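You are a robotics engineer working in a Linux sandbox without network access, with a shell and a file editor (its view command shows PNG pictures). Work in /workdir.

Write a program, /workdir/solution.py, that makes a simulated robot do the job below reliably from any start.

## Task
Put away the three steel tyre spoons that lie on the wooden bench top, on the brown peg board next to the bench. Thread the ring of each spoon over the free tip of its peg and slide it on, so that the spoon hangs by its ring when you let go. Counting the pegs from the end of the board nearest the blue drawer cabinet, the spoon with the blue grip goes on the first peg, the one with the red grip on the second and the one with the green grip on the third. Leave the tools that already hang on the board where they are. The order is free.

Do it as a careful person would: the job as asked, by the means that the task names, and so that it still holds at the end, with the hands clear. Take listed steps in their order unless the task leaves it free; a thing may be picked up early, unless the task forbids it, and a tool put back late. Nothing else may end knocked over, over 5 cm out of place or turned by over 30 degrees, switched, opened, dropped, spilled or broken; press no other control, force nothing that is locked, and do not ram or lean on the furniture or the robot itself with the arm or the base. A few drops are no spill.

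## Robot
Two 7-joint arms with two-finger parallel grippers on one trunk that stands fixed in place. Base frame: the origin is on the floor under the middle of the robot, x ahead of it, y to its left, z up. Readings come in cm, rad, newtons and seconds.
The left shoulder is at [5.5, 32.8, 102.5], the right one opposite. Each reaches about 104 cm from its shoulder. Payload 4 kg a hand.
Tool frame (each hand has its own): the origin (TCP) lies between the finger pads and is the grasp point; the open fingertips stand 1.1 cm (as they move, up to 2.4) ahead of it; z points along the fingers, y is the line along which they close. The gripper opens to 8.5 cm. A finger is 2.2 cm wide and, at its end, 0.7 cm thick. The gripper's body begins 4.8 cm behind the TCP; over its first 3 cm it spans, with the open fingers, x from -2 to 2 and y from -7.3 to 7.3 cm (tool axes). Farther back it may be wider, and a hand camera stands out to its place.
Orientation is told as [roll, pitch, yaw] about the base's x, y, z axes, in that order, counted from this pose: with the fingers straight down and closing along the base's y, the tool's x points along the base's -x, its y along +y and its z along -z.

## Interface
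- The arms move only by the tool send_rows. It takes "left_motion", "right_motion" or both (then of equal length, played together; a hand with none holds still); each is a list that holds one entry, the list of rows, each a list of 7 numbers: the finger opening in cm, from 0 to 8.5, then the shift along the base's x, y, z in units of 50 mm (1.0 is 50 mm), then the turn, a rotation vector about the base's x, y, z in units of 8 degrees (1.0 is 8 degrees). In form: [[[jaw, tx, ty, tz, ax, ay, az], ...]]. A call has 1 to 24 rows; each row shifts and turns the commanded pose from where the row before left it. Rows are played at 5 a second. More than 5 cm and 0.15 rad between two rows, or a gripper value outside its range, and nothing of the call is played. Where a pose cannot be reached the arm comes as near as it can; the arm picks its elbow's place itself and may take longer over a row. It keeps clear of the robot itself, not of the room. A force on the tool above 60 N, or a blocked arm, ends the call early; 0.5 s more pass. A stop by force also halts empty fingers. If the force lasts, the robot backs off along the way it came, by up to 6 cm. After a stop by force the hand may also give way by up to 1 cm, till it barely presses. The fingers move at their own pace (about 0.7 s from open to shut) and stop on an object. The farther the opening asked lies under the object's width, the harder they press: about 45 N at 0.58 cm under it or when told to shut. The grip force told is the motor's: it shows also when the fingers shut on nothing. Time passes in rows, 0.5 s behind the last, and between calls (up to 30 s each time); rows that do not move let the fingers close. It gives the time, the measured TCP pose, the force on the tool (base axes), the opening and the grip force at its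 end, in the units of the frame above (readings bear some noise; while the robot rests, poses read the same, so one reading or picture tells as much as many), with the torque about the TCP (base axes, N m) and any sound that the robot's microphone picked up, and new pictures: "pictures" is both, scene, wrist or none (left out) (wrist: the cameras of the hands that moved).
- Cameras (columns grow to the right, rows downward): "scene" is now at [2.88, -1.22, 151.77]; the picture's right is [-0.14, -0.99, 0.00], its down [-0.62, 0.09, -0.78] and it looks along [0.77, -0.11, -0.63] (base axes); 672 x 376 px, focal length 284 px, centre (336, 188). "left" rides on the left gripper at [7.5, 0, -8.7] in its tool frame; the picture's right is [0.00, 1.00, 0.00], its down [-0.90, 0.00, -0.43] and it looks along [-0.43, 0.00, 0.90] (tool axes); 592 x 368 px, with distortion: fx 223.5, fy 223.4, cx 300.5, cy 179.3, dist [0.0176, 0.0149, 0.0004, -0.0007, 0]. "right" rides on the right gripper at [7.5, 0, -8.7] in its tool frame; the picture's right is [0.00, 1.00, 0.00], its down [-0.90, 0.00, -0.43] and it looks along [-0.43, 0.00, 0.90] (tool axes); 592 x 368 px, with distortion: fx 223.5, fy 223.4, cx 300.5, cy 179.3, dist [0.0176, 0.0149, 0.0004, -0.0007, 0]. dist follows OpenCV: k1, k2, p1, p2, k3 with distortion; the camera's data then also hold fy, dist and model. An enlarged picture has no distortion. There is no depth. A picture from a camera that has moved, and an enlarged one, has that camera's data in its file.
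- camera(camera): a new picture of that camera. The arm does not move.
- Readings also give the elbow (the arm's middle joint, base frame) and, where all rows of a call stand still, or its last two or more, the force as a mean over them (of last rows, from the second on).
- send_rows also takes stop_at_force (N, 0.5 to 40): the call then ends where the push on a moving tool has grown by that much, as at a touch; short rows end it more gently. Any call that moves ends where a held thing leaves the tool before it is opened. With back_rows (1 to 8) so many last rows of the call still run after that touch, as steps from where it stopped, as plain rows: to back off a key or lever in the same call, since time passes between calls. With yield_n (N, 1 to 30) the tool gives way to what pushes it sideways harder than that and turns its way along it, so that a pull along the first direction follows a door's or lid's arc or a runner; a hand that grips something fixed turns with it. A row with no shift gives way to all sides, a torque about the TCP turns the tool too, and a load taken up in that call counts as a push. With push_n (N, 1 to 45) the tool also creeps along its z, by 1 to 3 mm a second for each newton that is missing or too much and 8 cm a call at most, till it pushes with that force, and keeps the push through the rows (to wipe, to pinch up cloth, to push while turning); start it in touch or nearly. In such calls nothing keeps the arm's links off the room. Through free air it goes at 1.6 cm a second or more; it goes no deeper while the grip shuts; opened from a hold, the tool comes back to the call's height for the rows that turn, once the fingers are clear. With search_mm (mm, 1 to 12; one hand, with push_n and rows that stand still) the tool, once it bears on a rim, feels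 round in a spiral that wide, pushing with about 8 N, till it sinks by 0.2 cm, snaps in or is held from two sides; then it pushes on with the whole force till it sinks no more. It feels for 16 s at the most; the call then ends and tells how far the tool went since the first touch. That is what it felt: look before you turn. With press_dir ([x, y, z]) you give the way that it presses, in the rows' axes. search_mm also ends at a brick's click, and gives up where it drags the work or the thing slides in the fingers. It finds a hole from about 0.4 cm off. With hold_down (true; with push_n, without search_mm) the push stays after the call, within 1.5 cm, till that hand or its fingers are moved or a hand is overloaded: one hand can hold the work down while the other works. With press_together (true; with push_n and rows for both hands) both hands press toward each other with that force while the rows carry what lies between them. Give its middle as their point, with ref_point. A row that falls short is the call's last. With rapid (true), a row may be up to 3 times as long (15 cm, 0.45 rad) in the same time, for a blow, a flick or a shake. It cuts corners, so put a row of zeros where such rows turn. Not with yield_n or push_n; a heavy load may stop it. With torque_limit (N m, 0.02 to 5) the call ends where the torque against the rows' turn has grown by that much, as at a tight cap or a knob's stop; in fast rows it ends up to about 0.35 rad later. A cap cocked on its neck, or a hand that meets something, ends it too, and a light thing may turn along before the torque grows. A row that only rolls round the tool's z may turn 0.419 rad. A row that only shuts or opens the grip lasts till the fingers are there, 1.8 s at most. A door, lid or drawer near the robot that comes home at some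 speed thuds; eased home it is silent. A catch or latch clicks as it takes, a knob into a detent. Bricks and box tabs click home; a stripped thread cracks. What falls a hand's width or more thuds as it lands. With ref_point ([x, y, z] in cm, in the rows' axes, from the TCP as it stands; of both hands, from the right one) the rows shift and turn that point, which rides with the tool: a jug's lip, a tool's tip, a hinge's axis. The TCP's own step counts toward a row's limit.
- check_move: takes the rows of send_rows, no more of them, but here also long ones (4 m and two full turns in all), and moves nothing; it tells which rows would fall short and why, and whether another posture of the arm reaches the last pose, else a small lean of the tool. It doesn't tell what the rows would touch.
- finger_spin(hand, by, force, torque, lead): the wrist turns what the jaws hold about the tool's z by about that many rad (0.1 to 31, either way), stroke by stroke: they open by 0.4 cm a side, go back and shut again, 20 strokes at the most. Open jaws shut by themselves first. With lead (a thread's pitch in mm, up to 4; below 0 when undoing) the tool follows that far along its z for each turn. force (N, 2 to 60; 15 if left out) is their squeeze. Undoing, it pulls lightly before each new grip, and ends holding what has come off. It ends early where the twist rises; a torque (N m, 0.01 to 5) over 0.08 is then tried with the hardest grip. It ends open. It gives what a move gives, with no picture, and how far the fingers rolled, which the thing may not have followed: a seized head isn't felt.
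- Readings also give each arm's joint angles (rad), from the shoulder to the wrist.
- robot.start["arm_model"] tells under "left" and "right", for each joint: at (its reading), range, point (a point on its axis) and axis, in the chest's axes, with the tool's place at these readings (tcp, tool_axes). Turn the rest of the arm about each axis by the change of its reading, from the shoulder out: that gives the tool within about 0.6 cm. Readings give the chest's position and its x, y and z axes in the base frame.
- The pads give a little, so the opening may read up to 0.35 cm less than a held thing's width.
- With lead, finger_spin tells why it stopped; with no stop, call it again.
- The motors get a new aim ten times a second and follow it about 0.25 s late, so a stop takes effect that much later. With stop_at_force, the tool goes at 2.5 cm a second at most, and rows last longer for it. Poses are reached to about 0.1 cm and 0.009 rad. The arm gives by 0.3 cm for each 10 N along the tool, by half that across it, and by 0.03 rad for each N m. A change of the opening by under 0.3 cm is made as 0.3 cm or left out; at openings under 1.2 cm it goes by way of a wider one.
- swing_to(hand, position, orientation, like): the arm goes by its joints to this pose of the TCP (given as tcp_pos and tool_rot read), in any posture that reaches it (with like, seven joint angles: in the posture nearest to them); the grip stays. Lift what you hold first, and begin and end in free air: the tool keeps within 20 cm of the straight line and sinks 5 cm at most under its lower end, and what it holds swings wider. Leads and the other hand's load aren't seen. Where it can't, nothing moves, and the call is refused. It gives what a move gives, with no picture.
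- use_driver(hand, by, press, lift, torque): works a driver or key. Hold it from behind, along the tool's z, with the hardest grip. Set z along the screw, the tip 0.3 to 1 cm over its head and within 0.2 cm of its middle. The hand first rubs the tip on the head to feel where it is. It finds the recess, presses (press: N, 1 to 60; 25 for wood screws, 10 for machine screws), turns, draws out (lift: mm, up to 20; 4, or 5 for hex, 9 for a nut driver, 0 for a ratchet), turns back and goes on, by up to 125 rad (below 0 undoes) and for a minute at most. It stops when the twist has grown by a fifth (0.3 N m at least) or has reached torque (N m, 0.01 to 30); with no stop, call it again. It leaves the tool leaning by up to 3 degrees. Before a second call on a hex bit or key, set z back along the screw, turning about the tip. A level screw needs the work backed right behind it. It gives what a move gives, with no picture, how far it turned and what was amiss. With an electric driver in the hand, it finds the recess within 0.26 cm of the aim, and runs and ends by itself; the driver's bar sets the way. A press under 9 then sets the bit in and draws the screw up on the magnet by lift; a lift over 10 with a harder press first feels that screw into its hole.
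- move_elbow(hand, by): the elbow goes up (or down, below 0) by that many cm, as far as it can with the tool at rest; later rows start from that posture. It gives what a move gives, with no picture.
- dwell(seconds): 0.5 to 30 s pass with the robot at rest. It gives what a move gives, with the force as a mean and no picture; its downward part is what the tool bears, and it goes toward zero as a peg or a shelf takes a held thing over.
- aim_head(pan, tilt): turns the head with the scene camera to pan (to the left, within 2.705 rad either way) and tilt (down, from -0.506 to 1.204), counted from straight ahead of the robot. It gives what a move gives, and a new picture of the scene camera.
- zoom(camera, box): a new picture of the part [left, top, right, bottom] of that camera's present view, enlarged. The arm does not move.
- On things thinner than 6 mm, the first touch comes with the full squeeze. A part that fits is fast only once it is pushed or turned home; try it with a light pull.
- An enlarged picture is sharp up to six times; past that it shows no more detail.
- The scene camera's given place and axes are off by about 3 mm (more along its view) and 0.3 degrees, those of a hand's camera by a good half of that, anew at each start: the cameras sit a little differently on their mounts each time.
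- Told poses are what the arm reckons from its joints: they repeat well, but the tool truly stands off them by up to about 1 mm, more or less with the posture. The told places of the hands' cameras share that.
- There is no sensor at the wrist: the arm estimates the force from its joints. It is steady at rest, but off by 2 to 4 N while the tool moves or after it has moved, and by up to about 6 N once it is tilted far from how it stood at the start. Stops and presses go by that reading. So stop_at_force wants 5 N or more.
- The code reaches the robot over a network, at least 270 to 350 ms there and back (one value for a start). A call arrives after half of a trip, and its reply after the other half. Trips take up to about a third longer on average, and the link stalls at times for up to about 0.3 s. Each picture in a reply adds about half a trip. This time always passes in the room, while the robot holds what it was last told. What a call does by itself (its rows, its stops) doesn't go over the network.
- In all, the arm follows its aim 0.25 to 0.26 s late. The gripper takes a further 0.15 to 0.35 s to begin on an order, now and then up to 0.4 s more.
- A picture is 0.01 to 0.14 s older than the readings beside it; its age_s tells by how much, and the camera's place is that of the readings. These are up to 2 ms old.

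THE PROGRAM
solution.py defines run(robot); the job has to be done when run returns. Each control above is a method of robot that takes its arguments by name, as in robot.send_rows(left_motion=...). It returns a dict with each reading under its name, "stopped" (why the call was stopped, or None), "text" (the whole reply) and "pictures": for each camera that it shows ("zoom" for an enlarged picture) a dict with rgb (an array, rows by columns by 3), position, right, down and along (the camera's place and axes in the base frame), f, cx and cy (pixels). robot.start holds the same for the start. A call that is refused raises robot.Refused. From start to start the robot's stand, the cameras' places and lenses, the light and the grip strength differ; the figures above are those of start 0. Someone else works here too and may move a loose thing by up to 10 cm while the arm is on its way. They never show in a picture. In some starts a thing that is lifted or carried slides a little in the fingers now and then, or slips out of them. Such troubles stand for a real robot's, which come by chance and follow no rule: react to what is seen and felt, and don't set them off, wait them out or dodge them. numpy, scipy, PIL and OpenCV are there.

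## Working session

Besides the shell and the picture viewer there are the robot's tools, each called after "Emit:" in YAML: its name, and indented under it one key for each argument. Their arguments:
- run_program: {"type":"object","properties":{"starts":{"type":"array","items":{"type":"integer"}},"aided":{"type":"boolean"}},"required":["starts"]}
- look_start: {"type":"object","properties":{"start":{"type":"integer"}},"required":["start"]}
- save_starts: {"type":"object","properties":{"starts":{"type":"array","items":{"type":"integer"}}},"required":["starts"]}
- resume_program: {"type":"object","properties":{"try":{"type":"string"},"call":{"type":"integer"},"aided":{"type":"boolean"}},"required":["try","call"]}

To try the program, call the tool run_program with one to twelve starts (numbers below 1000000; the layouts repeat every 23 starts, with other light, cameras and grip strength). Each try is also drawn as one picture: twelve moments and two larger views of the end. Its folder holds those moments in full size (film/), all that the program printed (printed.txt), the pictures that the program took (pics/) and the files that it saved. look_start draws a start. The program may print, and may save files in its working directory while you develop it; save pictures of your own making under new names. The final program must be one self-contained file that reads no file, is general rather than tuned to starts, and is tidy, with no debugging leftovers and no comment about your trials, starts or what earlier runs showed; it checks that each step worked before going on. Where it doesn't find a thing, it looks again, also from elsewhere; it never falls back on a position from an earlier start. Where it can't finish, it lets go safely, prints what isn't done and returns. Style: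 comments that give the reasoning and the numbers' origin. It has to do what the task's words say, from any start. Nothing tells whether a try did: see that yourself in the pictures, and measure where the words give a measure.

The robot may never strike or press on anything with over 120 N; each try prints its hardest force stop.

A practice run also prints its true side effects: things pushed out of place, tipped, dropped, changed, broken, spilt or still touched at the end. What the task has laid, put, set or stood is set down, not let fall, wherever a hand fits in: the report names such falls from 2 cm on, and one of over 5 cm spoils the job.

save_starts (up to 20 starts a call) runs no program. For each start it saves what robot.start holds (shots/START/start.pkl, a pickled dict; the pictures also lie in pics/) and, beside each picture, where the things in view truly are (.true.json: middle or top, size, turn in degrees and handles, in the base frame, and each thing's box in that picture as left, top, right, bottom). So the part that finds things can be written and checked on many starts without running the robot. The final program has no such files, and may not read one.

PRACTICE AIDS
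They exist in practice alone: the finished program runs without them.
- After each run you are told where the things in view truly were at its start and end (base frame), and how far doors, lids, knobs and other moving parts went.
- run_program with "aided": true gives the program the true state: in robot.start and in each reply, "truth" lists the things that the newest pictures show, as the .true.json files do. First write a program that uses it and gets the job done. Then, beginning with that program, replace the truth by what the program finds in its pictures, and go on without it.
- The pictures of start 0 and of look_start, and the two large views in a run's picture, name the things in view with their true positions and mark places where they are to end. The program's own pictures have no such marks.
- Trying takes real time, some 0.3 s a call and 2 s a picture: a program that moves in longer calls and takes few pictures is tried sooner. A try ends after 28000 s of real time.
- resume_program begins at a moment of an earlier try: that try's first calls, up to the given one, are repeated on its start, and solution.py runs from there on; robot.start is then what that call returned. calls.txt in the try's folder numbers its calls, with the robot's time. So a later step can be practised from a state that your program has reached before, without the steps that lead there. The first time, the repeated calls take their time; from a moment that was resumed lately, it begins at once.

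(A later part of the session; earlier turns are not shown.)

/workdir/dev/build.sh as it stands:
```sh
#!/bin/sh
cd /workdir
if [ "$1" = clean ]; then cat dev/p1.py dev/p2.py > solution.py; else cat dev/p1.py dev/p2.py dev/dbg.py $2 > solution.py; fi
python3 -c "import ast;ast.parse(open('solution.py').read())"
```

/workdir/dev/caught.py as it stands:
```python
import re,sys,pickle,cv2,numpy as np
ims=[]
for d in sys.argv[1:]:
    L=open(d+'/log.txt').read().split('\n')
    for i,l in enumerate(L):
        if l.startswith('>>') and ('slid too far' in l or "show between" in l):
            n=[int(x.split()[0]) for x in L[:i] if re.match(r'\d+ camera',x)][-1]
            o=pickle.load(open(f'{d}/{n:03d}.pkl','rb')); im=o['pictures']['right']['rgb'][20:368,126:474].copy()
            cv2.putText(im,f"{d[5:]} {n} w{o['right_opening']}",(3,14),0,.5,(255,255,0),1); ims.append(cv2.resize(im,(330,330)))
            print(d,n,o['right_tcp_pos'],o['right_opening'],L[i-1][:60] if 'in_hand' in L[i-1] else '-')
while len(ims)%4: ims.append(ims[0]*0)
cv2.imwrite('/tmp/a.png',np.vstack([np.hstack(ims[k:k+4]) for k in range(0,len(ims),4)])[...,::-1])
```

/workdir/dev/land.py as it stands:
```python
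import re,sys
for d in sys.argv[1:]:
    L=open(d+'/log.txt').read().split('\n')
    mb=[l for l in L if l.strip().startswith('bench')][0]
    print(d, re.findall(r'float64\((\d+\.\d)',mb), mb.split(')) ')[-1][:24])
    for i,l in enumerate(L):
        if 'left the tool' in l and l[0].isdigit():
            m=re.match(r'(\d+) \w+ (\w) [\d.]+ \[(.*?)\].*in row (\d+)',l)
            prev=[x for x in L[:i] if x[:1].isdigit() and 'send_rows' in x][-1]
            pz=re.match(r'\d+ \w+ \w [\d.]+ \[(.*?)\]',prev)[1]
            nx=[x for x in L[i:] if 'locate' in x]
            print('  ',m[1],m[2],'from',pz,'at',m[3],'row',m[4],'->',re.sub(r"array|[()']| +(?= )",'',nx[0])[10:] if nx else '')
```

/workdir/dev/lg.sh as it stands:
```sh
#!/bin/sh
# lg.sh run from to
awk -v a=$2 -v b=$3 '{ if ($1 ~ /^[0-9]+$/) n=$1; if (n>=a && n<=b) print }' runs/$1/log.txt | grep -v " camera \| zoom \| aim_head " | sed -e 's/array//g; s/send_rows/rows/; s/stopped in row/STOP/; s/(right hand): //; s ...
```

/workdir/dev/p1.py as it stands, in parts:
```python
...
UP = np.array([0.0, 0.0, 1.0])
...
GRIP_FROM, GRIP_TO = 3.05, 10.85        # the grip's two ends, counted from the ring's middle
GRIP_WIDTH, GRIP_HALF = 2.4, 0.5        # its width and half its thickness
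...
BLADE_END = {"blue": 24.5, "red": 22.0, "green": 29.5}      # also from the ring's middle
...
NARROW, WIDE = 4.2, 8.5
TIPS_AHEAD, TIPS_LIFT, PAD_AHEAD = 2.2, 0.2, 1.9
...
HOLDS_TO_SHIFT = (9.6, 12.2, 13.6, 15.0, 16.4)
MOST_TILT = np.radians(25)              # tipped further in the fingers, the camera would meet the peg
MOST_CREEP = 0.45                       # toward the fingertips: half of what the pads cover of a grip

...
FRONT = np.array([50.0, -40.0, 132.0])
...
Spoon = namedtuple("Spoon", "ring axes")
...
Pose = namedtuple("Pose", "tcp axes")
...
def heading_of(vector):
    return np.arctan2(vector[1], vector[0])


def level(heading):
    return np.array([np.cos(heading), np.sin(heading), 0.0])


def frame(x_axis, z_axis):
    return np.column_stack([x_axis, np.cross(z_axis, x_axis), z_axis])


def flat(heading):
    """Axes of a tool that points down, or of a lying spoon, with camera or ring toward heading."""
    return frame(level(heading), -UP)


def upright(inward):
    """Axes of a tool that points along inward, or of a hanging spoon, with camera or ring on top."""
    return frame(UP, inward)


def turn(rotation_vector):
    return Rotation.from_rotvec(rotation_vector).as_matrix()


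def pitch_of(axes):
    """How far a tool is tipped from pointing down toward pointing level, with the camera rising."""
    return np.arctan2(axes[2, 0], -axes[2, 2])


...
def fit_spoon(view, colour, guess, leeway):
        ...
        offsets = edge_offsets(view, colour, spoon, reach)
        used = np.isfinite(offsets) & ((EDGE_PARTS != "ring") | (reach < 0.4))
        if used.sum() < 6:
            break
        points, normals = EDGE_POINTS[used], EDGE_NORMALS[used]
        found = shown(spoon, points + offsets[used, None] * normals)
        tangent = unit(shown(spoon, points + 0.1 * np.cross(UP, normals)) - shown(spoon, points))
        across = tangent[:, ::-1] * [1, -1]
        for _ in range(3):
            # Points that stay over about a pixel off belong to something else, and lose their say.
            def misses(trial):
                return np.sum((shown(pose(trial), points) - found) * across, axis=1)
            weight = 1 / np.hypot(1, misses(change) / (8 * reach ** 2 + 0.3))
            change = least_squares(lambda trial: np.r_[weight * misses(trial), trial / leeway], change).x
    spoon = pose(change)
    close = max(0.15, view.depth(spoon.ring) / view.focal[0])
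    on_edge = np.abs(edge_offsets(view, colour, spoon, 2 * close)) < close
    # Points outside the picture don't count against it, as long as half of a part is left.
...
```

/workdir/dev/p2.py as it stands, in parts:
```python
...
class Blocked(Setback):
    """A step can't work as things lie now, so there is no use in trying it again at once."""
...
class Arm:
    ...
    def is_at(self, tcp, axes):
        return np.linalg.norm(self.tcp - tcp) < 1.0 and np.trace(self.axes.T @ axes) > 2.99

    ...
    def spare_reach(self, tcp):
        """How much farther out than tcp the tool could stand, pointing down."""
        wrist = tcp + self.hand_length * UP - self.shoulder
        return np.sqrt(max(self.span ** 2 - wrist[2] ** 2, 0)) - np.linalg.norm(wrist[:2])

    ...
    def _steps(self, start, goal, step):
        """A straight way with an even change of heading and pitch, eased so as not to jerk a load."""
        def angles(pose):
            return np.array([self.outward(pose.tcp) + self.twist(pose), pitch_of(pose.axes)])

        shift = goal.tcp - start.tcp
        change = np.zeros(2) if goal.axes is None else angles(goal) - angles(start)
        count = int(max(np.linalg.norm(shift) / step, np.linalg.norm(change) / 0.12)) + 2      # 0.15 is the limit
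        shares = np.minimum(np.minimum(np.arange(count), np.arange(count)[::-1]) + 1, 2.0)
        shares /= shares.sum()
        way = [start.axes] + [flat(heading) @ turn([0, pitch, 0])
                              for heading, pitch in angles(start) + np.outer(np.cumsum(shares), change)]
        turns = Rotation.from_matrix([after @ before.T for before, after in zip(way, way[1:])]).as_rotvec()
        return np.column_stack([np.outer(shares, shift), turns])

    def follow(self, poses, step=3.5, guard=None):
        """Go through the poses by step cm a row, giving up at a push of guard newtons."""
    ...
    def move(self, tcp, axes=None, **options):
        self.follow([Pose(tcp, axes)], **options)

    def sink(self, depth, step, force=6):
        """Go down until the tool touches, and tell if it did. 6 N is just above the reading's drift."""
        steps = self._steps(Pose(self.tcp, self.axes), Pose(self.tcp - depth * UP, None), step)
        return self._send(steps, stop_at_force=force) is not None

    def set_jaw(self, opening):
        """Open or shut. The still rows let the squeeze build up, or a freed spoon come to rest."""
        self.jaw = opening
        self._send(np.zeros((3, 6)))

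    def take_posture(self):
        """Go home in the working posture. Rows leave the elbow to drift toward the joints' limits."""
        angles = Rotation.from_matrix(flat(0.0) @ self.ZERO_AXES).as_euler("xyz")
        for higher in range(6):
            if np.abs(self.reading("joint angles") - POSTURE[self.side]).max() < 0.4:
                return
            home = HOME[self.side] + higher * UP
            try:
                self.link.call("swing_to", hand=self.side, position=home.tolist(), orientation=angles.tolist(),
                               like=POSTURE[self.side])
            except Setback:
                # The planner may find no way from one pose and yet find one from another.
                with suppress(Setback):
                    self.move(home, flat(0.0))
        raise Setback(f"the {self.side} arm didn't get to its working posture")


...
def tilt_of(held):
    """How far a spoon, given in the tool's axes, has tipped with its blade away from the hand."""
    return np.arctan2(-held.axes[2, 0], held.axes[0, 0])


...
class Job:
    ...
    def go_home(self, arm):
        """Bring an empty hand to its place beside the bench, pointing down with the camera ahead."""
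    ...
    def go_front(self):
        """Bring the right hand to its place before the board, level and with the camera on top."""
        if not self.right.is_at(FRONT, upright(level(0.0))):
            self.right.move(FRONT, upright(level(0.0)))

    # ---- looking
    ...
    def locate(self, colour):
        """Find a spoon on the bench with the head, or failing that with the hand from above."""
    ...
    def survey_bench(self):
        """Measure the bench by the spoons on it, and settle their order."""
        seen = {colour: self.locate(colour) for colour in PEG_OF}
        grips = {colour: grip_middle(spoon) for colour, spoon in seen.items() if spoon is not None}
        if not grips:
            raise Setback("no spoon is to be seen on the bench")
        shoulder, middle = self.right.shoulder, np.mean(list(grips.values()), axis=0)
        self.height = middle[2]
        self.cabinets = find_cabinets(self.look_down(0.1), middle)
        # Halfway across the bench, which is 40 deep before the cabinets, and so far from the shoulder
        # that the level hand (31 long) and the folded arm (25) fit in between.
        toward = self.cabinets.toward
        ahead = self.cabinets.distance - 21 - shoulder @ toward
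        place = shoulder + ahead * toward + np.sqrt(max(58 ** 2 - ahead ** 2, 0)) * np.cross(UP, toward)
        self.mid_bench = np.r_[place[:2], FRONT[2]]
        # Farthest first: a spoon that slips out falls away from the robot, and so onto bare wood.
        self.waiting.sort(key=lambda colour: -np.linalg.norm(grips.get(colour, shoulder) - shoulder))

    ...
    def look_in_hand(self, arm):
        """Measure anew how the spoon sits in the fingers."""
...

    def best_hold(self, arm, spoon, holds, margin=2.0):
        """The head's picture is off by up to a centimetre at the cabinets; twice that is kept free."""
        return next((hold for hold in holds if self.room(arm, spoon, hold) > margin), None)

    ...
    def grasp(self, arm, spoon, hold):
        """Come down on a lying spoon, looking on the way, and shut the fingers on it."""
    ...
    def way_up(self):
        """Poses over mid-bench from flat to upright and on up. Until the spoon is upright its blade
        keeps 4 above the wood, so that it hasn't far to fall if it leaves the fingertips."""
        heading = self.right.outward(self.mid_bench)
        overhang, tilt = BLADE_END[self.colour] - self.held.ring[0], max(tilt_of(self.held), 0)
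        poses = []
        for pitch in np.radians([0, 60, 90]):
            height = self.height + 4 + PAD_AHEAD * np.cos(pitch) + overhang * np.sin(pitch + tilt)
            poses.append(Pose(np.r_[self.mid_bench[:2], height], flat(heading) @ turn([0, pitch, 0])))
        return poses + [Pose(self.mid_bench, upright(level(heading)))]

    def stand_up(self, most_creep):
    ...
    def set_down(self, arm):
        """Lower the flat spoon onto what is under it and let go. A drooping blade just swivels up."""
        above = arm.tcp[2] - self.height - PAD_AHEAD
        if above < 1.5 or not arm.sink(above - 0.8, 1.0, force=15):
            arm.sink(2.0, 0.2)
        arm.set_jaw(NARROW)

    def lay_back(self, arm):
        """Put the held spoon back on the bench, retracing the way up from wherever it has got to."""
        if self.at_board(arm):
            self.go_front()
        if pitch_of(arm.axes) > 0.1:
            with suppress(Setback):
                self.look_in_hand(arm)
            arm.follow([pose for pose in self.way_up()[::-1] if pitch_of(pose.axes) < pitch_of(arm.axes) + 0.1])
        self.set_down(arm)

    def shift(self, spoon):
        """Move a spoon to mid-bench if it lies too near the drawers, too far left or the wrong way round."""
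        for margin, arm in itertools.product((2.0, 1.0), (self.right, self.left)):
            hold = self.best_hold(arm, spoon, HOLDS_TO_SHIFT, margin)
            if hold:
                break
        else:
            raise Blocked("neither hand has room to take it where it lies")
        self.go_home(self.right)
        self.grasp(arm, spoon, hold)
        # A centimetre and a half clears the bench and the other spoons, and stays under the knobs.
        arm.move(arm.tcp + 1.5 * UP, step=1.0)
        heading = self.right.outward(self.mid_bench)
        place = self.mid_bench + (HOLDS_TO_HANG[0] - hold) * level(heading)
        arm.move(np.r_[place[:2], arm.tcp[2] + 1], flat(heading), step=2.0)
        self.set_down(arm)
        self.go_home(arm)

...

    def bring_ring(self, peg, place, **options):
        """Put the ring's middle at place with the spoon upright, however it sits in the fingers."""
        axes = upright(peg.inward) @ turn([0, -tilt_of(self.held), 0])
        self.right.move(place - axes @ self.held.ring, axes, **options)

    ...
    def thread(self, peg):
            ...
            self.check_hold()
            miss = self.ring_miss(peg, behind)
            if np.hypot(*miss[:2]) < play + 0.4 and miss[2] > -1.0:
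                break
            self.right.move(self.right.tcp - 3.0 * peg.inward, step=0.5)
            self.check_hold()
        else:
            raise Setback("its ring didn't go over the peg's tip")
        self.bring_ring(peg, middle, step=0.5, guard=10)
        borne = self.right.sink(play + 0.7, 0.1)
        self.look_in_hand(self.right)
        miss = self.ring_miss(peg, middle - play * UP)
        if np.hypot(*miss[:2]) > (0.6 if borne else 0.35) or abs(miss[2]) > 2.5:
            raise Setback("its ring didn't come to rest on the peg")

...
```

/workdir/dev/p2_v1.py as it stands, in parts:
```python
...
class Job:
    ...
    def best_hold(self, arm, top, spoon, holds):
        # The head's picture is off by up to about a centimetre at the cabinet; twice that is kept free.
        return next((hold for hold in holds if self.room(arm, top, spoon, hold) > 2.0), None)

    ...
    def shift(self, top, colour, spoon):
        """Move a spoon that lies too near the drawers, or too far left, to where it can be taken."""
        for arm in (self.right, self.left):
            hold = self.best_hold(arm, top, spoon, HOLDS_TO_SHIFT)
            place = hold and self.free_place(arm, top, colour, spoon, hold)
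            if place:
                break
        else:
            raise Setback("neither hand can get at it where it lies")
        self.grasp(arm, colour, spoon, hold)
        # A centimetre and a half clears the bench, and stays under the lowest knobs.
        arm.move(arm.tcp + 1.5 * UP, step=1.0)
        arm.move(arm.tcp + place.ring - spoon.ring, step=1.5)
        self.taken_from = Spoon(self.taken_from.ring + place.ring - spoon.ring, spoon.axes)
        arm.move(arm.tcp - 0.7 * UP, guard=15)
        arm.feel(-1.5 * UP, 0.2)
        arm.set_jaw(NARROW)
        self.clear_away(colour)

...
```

View /tmp/a.png

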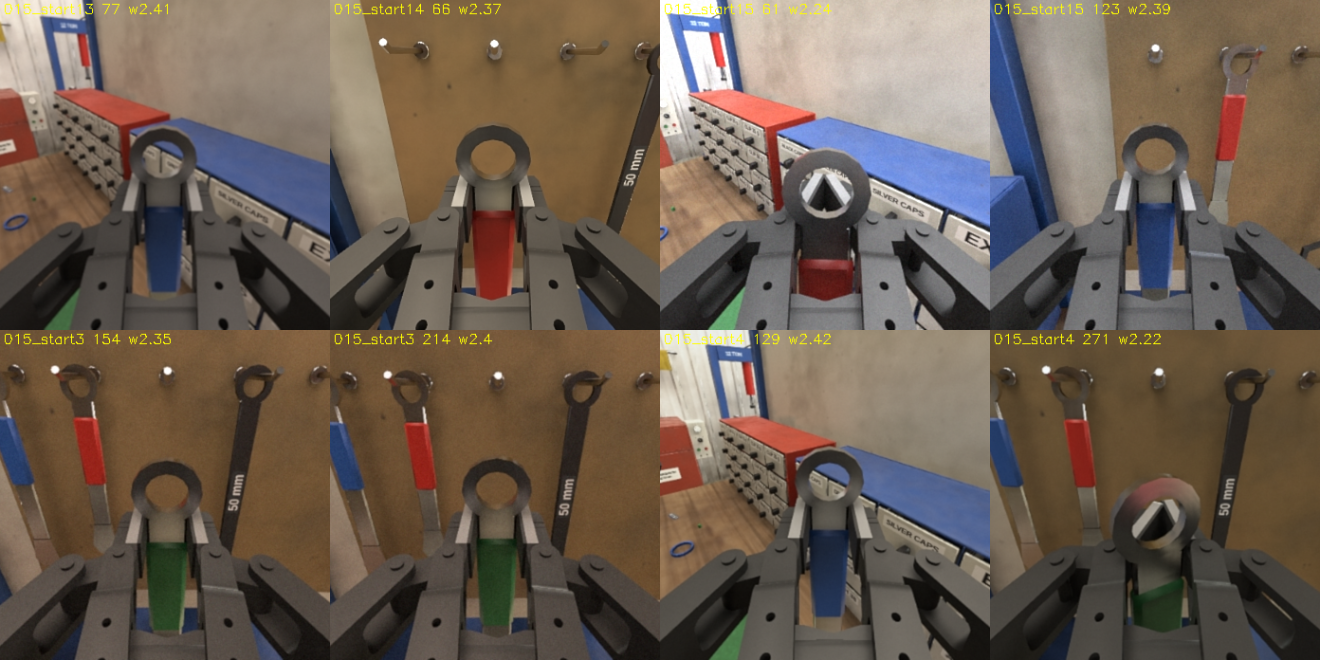

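```bash
cd /workdir
dev/lg.sh 015_start15 59 72 130 | sed 's/ q \[[^]]*\]//'; dev/lg.sh 015_start4 271 285 130 | sed 's/ q \[[^]]*\]//'
python3 - <<'E'
p=open('dev/p1.py').read()
p=p.replace('''MOST_CREEP = 0.45 ''','''# Fingers that carry an upright spoon point up by this much, so that it slides into the hand if it
# slides at all. The longest blade then still passes the board at 3 when the ring is over the tip.
LEAN = np.radians(8)
MOST_CREEP = 0.45 ''')
p=p.replace('''def flat(heading):
    """Axes of a tool that points down, or of a lying spoon, with camera or ring toward heading."""
    return frame(level(heading), -UP)
''','''def flat(heading):
    """Axes of a tool that points down, or of a lying spoon, with camera or ring toward heading."""
    return frame(level(heading), -UP)


def pitched(heading, pitch):
    """Axes of such a tool after it has been tipped toward heading, with the camera rising."""
    return flat(heading) @ turn([0, pitch, 0])
''')
p=p.replace('''    """How far a tool is tipped from pointing down toward pointing level, with the camera rising."""
''','')
open('dev/p1.py','w').write(p)
p=open('dev/p2.py').read()
p=p.replace('''        way = [start.axes] + [flat(heading) @ turn([0, pitch, 0])
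                              for heading, pitch in angles(start) + np.outer(np.cumsum(shares), change)]
''','''        way = [start.axes] + [pitched(*pair) for pair in angles(start) + np.outer(np.cumsum(shares), change)]
''')
p=p.replace('''        """Bring the right hand to its place before the board, level and with the camera on top."""
        if not self.right.is_at(FRONT, upright(level(0.0))):
            self.right.move(FRONT, upright(level(0.0)))
''','''        """Bring the right hand to its place before the board, pointing ahead with the camera on top."""
        axes = pitched(0.0, np.pi / 2 + LEAN)
        if not self.right.is_at(FRONT, axes):
            self.right.move(FRONT, axes)
''')
p=p.replace("self.cabinets.distance - 21 -","self.cabinets.distance - 23 -")
p=p.replace("# Halfway across the bench, which is 40 deep","# About halfway across the bench, which is 40 deep")
p=p.replace('''        for pitch in np.radians([0, 60, 90]):
            height = self.height + 4 + PAD_AHEAD * np.cos(pitch) + overhang * np.sin(pitch + tilt)
            poses.append(Pose(np.r_[self.mid_bench[:2], height], flat(heading) @ turn([0, pitch, 0])))
        return poses + [Pose(self.mid_bench, upright(level(heading)))]
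''','''        for pitch in (0.0, 1.0, np.pi / 2 + LEAN):
            height = self.height + 4 + PAD_AHEAD * np.cos(pitch) + overhang * np.sin(min(pitch + tilt, np.pi / 2))
            poses.append(Pose(np.r_[self.mid_bench[:2], height], pitched(heading, pitch)))
        return poses + [Pose(self.mid_bench, poses[-1].axes)]
''')
p=p.replace('''            with suppress(Setback):
                self.look_in_hand(arm)
            arm.follow([pose''','''            try:
                self.look_in_hand(arm)
            except Setback:
                # Behind the pads it is hidden, and hangs by its ring with nearly its whole length.
                self.held = Spoon(np.array([1.0, 0.0, 0.0]), np.eye(3))
            arm.follow([pose''')
p=p.replace('''    def shift(self, spoon):
''','''    def draw_out(self, spoon):
        """Press on the nearer end of a spoon that lies close by the drawers, and draw it 6 away from them."""
        toward = self.cabinets.toward
        spots = spoon.ring - np.outer([GRIP_FROM + 2, BLADE_END[self.colour] - 6], spoon.axes[:, 0])
        if self.cabinets.distance - np.max(spots @ toward) > 15:
            raise Blocked("neither hand can reach it where it lies")
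        # Tipped by 0.7, the hand has its camera right over the fingertips, whose lower edge presses.
        axes = pitched(heading_of(toward), 0.7)
        tcp = spots[np.argmin(spots @ toward)] + GRIP_HALF * UP - axes @ [-1.1, 0, TIPS_AHEAD + TIPS_LIFT]
        in_reach = self.right.spare_reach(tcp - self.right.hand_length * (axes[:, 2] + UP)) > 3
        arm = self.right if in_reach else self.left
        self.go_home(self.right)
        arm.move(tcp - 10 * toward + 10 * UP, axes)
        arm.set_jaw(0.0)
        arm.move(tcp + 1.5 * UP, guard=15)
        # A touch higher up than the spoon would be on a knob, and to pull at that would open a drawer.
        if arm.sink(3.0, 0.2) and arm.tcp[2] < tcp[2] + 0.7:
            arm.follow([Pose(arm.tcp - 0.3 * UP, axes), Pose(arm.tcp - 0.3 * UP - 6 * toward, axes)], step=1.0)
        arm.follow([Pose(arm.tcp + UP, axes), Pose(tcp - 10 * toward + 10 * UP, axes)])
        arm.set_jaw(NARROW)
        self.go_home(arm)

    def shift(self, spoon):
''')
p=p.replace('''        for margin, arm in itertools.product((2.0, 1.0), (self.right, self.left)):
            hold = self.best_hold(arm, spoon, HOLDS_TO_SHIFT, margin)
            if hold:
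                break
        else:
            raise Blocked("neither hand has room to take it where it lies")
''','''        for arm in (self.right, self.left):
            hold = self.best_hold(arm, spoon, HOLDS_TO_SHIFT)
            if hold:
                break
        else:
            self.draw_out(spoon)
            return
''')
p=p.replace('''    def best_hold(self, arm, spoon, holds, margin=2.0):''','''    def best_hold(self, arm, spoon, holds):''').replace("> margin), None)","> 2.0), None)")
p=p.replace('''        for _ in range(3):
            spoon = self.locate(self.colour)''','''        for _ in range(5):
            spoon = self.locate(self.colour)''')
p=p.replace('''    def bring_ring(self, peg, place, **options):
        """Put the ring's middle at place with the spoon upright, however it sits in the fingers."""
        axes = upright(peg.inward) @ turn([0, -tilt_of(self.held), 0])
''','''    def bring_ring(self, peg, place, lean=LEAN, **options):
        """Put the ring's middle at place with the spoon leaning so much, however it sits in the fingers."""
        axes = pitched(heading_of(peg.inward), np.pi / 2 + lean - tilt_of(self.held))
''')
p=p.replace("self.bring_ring(peg, middle, step=0.5, guard=10)","self.bring_ring(peg, middle, lean=0.0, step=0.5, guard=10)")
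open('dev/p2.py','w').write(p)
E
cat > dev/x2.py <<'E'

_done = set()
def once(key):
    if key in _done: return False
    _done.add(key); return True
def push(self, spoon, along, by):
    toward = self.cabinets.toward
    axes = pitched(heading_of(toward), 0.7)
    tcp = spoon.ring - along * spoon.axes[:, 0] + GRIP_HALF * UP - axes @ [-1.1, 0, 2.4]
    arm = self.right if tcp[1] < 22 else self.left
    self.go_home(self.right)
    arm.move(tcp + 10 * UP, axes); arm.set_jaw(0.0); arm.move(tcp + 1.5 * UP); arm.sink(3.0, 0.2)
    arm.follow([Pose(arm.tcp - 0.3 * UP, axes), Pose(arm.tcp - 0.3 * UP + by * toward, axes)], step=1.0)
    arm.follow([Pose(arm.tcp + UP, axes), Pose(tcp + 10 * UP, axes)]); arm.set_jaw(NARROW); self.go_home(arm)
def lay(self, arm, place, heading, hold):
    spoon = self.locate(self.colour)
    self.go_home(self.right); self.grasp(arm, spoon, hold); arm.move(arm.tcp + 1.5 * UP, step=1.0)
    arm.move(np.r_[place, arm.tcp[2] + 1], flat(heading), step=2.0); self.set_down(arm); self.go_home(arm)
_pick = Job.pick
def pick(self):
    D = self.cabinets.distance
    if self.colour == 'red' and once('r'):
        lay(self, self.left, [D - 11, 36], np.pi / 2, 9.6)
        push(self, self.locate('red'), 10, 5)
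    if self.colour == 'blue' and once('b'):
        lay(self, self.right, [D - 11, 0], -np.pi / 2, 9.6)
        push(self, self.locate('blue'), 11, 7)
    if self.colour == 'green' and once('g'):
        lay(self, self.right, [D - 15, 8], 0.9, 9.6)
        push(self, self.locate('green'), 13, 7)
    _pick(self)
Job.pick = pick
E
dev/build.sh dbg dev/x2.py
```

```text
59 rows r 129.2 [46.7, 8.07, 131.97] F [0.3, 4.3, 0.5] w 2.24 19.0 
>> red spoon: it doesn't show between the fingers
64 rows r 135.6 [46.74, 7.97, 103.89] F [1.0, 3.9, 1.3] w 2.24 19.4 
65 rows r 139.4 [46.71, 8.02, 92.44] F [1.0, 0.7, -2.0] w 2.24 19.4 
66 rows r 141.7 [46.71, 7.98, 89.24] F [0.3, -0.1, -0.9] w 2.24 19.4 
67 rows r 144.6 [46.74, 8.01, 88.24] F [0.0, 0.0, -1.8] w 2.24 18.7 STOP 10 the force on 
68 rows r 147.2 [46.66, 8.03, 88.26] F [0.4, 0.2, 2.5] w 4.24 0.2 
69 rows r 148.6 [46.67, 7.96, 92.29] F [0.8, 0.7, -0.4] w 4.2 0.1 
70 rows r 150.3 [46.65, 7.93, 101.6] F [-1.1, 0.0, -0.2] w 4.2 0.0 
71 rows r 154.2 [40.08, -38.04, 114.91] F [0.2, 0.3, 0.5] w 4.2 0.0 
 ring_miss [] -> [ 0.46 -0.08 -7.96]
>> green spoon: it doesn't show between the fingers
272 rows r 570.9 [50.06, -39.97, 132.01] F [1.0, 2.7, -0.4] w 2.22 32.8 
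275 rows r 577.0 [41.55, 12.5, 123.61] F [2.3, 1.9, 0.9] w 2.22 32.7 
276 rows r 582.5 [41.56, 12.56, 92.43] F [2.7, 0.1, -0.7] w 2.22 31.9 
277 rows r 584.7 [41.59, 12.49, 89.13] F [1.4, 0.8, -0.5] w 2.22 32.7 
278 rows r 587.1 [41.58, 12.5, 88.4] F [0.2, 0.2, -0.5] w 2.22 32.3 STOP 8 the force on 
279 rows r 589.0 [41.59, 12.51, 88.39] F [0.1, 0.4, 1.7] w 4.25 0.0 
280 rows r 590.4 [41.57, 12.49, 92.36] F [2.3, 1.4, 0.2] w 4.25 0.0 
281 rows r 592.0 [41.55, 12.46, 101.48] F [2.2, 0.8, 1.0] w 4.25 0.0 
282 rows r 596.0 [40.04, -37.93, 114.9] F [0.3, 0.9, 1.2] w 4.25 0.0 
 lying green (([44.35, 15.3 , 86.57]), ([0.66, 0.76, 0. ]))
 locate ['green'] -> ('ring', ([44.35, 15.3 , 86.57]), 'u', ([0.66, 0.76, 0. ]))
 best_hold [] -> 8.2
285 rows r 602.8 [39.08, 8.98, 100.59] F [1.5, -0.4, 1.1] w 4.25 0.1 
```

Emit:
run_program:
  starts: [1]

```text
start 1: the program ran to its end; ended at 569 s after 270 calls; force stops 0; side effects: none; picture: runs/016_start1/film.png
truly, at the start (base frame, cm): kart tyre spoon middle [28.0, 1.9, 86.5], turned 0.0 degrees; kart tyre spoon middle [35.9, 22.0, 86.5], turned 90.0 degrees; second peg top [75.9, -45.5, 138.3], turned -90.0 degrees; kart tyre spoon middle [43.6, -3.0, 86.5], turned 90.0 degrees; first peg top [75.9, -36.9, 138.3], turned -90.0 degrees; shop rag middle [35.8, 40.2, 86.1], its own corners [[45.7, 29.8, 86.1], [46.3, 49.5, 86.1], [26.4, 50.2, 86.1], [25.8, 30.5, 86.1]], 100% lying open; green valve cap drawer middle [70.3, 31.5, 114.5], slid to 0.0 (shut 0.0, open 14.0); snap-in stem drawer middle [70.3, 31.5, 106.0], slid to 0.0 (shut 0.0, open 14.0); black valve cap drawer middle [70.3, 45.0, 114.5], slid to 0.0 (shut 0.0, open 14.0); seventy millimetre extension drawer middle [70.3, 45.0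, 106.0], slid to 0.0 (shut 0.0, open 14.0); black bolt drawer middle [70.3, 31.5, 97.5], slid to 0.0 (shut 0.0, open 14.0); silver valve cap drawer middle [70.3, 18.0, 114.5], slid to 0.0 (shut 0.0, open 14.0); clamp-in stem drawer middle [70.3, 18.0, 106.0], slid to 0.0 (shut 0.0, open 14.0); wheel bolt middle [69.8, 45.4, 97.8], turned -90.0 degrees; chrome bolt drawer middle [70.3, 45.0, 97.5], slid to 0.0 (shut 0.0, open 14.0); wheel stud middle [69.9, 17.1, 98.1], turned -83.0 degrees
truly, at the end (base frame, cm): kart tyre spoon middle [76.3, -54.0, 123.4], turned 90.0 degrees; third peg top [75.9, -54.1, 138.3], turned -90.0 degrees; kart tyre spoon middle [76.2, -45.5, 127.1], turned 90.0 degrees; second peg top [75.9, -45.5, 138.3], turned -90.0 degrees; kart tyre spoon middle [76.0, -36.9, 125.9], turned 90.0 degrees; first peg top [75.9, -36.9, 138.3], turned -90.0 degrees; shop rag middle [35.6, 40.2, 86.1], its own corners [[45.2, 29.8, 86.1], [46.3, 49.4, 86.1], [26.4, 50.4, 86.1], [25.7, 30.6, 86.1]], 100% lying open; hub nut spanner middle [76.5, -62.7, 122.3], turned -90.0 degrees; hub ring middle [33.0, 79.7, 86.5], turned -90.0 degrees; fifty millimetre extension drawer middle [70.3, -9.0, 114.5], slid to -0.0 (shut 0.0, open 14.0); black valve cap drawer middle [70.3, 45.0, 114.5], slid to 0.0 (shut 0.0, open 14.0)
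truly, parts that move: green valve cap drawer slides from 0 (shut) to 140 (open) mm: 0 at the start, 0 to 0 on the way, 0 at the end; snap-in stem drawer slides from 0 (shut) to 140 (open) mm: 0 at the start, 0 to 0 on the way, 0 at the end; black valve cap drawer slides from 0 (shut) to 140 (open) mm: 0 at the start, 0 to 0 on the way, 0 at the end; seventy millimetre extension drawer slides from 0 (shut) to 140 (open) mm: 0 at the start, 0 to 0 on the way, 0 at the end; black bolt drawer slides from 0 (shut) to 140 (open) mm: 0 at the start, 0 to 0 on the way, 0 at the end; silver valve cap drawer slides from 0 (shut) to 140 (open) mm: 0 at the start, 0 to 0 on the way, 0 at the end; clamp-in stem drawer slides from 0 (shut) to 140 (open) mm: 0 at the start, 0 to 0 on the way, 0 at the end; chrome bolt drawer slides from 0 (shut) to 140 (open) mm: 0 at the start, 0 to 0 on the way, 0 at the end
blue spoon: it no longer lies where it did
The blue spoon hangs on peg 1.
The red spoon hangs on peg 2.
The green spoon hangs on peg 3.
```

```bash
cd /workdir; ls; ls runs | tail -20; cat dev/build.sh; cat dev/lg.sh; cat dev/x2.py; wc -l dev/p1.py dev/p2.py
```

```text
dev
pics
runs
shots
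solution.py
start0
010_start11
010_start7
010_start8
011_start11
011_start7
012_start11
012_start3
012_start4
013_start11
013_start4
014_start0
015_start11
015_start12
015_start13
015_start14
015_start15
015_start3
015_start4
015_start8
016_start1
#!/bin/sh
cd /workdir
if [ "$1" = clean ]; then cat dev/p1.py dev/p2.py > solution.py; else cat dev/p1.py dev/p2.py dev/dbg.py $2 > solution.py; fi
python3 -c "import ast;ast.parse(open('solution.py').read())"
#!/bin/sh
# lg.sh run from to
awk -v a=$2 -v b=$3 '{ if ($1 ~ /^[0-9]+$/) n=$1; if (n>=a && n<=b) print }' runs/$1/log.txt | grep -v " camera \| zoom \| aim_head " | sed -e 's/array//g; s/send_rows/rows/; s/stopped in row/STOP/; s/(right hand): //; s/  */ /g' | cut -c1-${4:-170}

_done = set()
def once(key):
    if key in _done: return False
    _done.add(key); return True
def push(self, spoon, along, by):
    toward = self.cabinets.toward
    axes = pitched(heading_of(toward), 0.7)
    tcp = spoon.ring - along * spoon.axes[:, 0] + GRIP_HALF * UP - axes @ [-1.1, 0, 2.4]
    arm = self.right if tcp[1] < 22 else self.left
    self.go_home(self.right)
    arm.move(tcp + 10 * UP, axes); arm.set_jaw(0.0); arm.move(tcp + 1.5 * UP); arm.sink(3.0, 0.2)
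    arm.follow([Pose(arm.tcp - 0.3 * UP, axes), Pose(arm.tcp - 0.3 * UP + by * toward, axes)], step=1.0)
    arm.follow([Pose(arm.tcp + UP, axes), Pose(tcp + 10 * UP, axes)]); arm.set_jaw(NARROW); self.go_home(arm)
def lay(self, arm, place, heading, hold):
    spoon = self.locate(self.colour)
    self.go_home(self.right); self.grasp(arm, spoon, hold); arm.move(arm.tcp + 1.5 * UP, step=1.0)
    arm.move(np.r_[place, arm.tcp[2] + 1], flat(heading), step=2.0); self.set_down(arm); self.go_home(arm)
_pick = Job.pick
def pick(self):
    D = self.cabinets.distance
    if self.colour == 'red' and once('r'):
        lay(self, self.left, [D - 11, 36], np.pi / 2, 9.6)
        push(self, self.locate('red'), 10, 5)
    if self.colour == 'blue' and once('b'):
        lay(self, self.right, [D - 11, 0], -np.pi / 2, 9.6)
        push(self, self.locate('blue'), 11, 7)
    if self.colour == 'green' and once('g'):
        lay(self, self.right, [D - 15, 8], 0.9, 9.6)
        push(self, self.locate('green'), 13, 7)
    _pick(self)
Job.pick = pick
  468 dev/p1.py
  626 dev/p2.py
 1094 total
```

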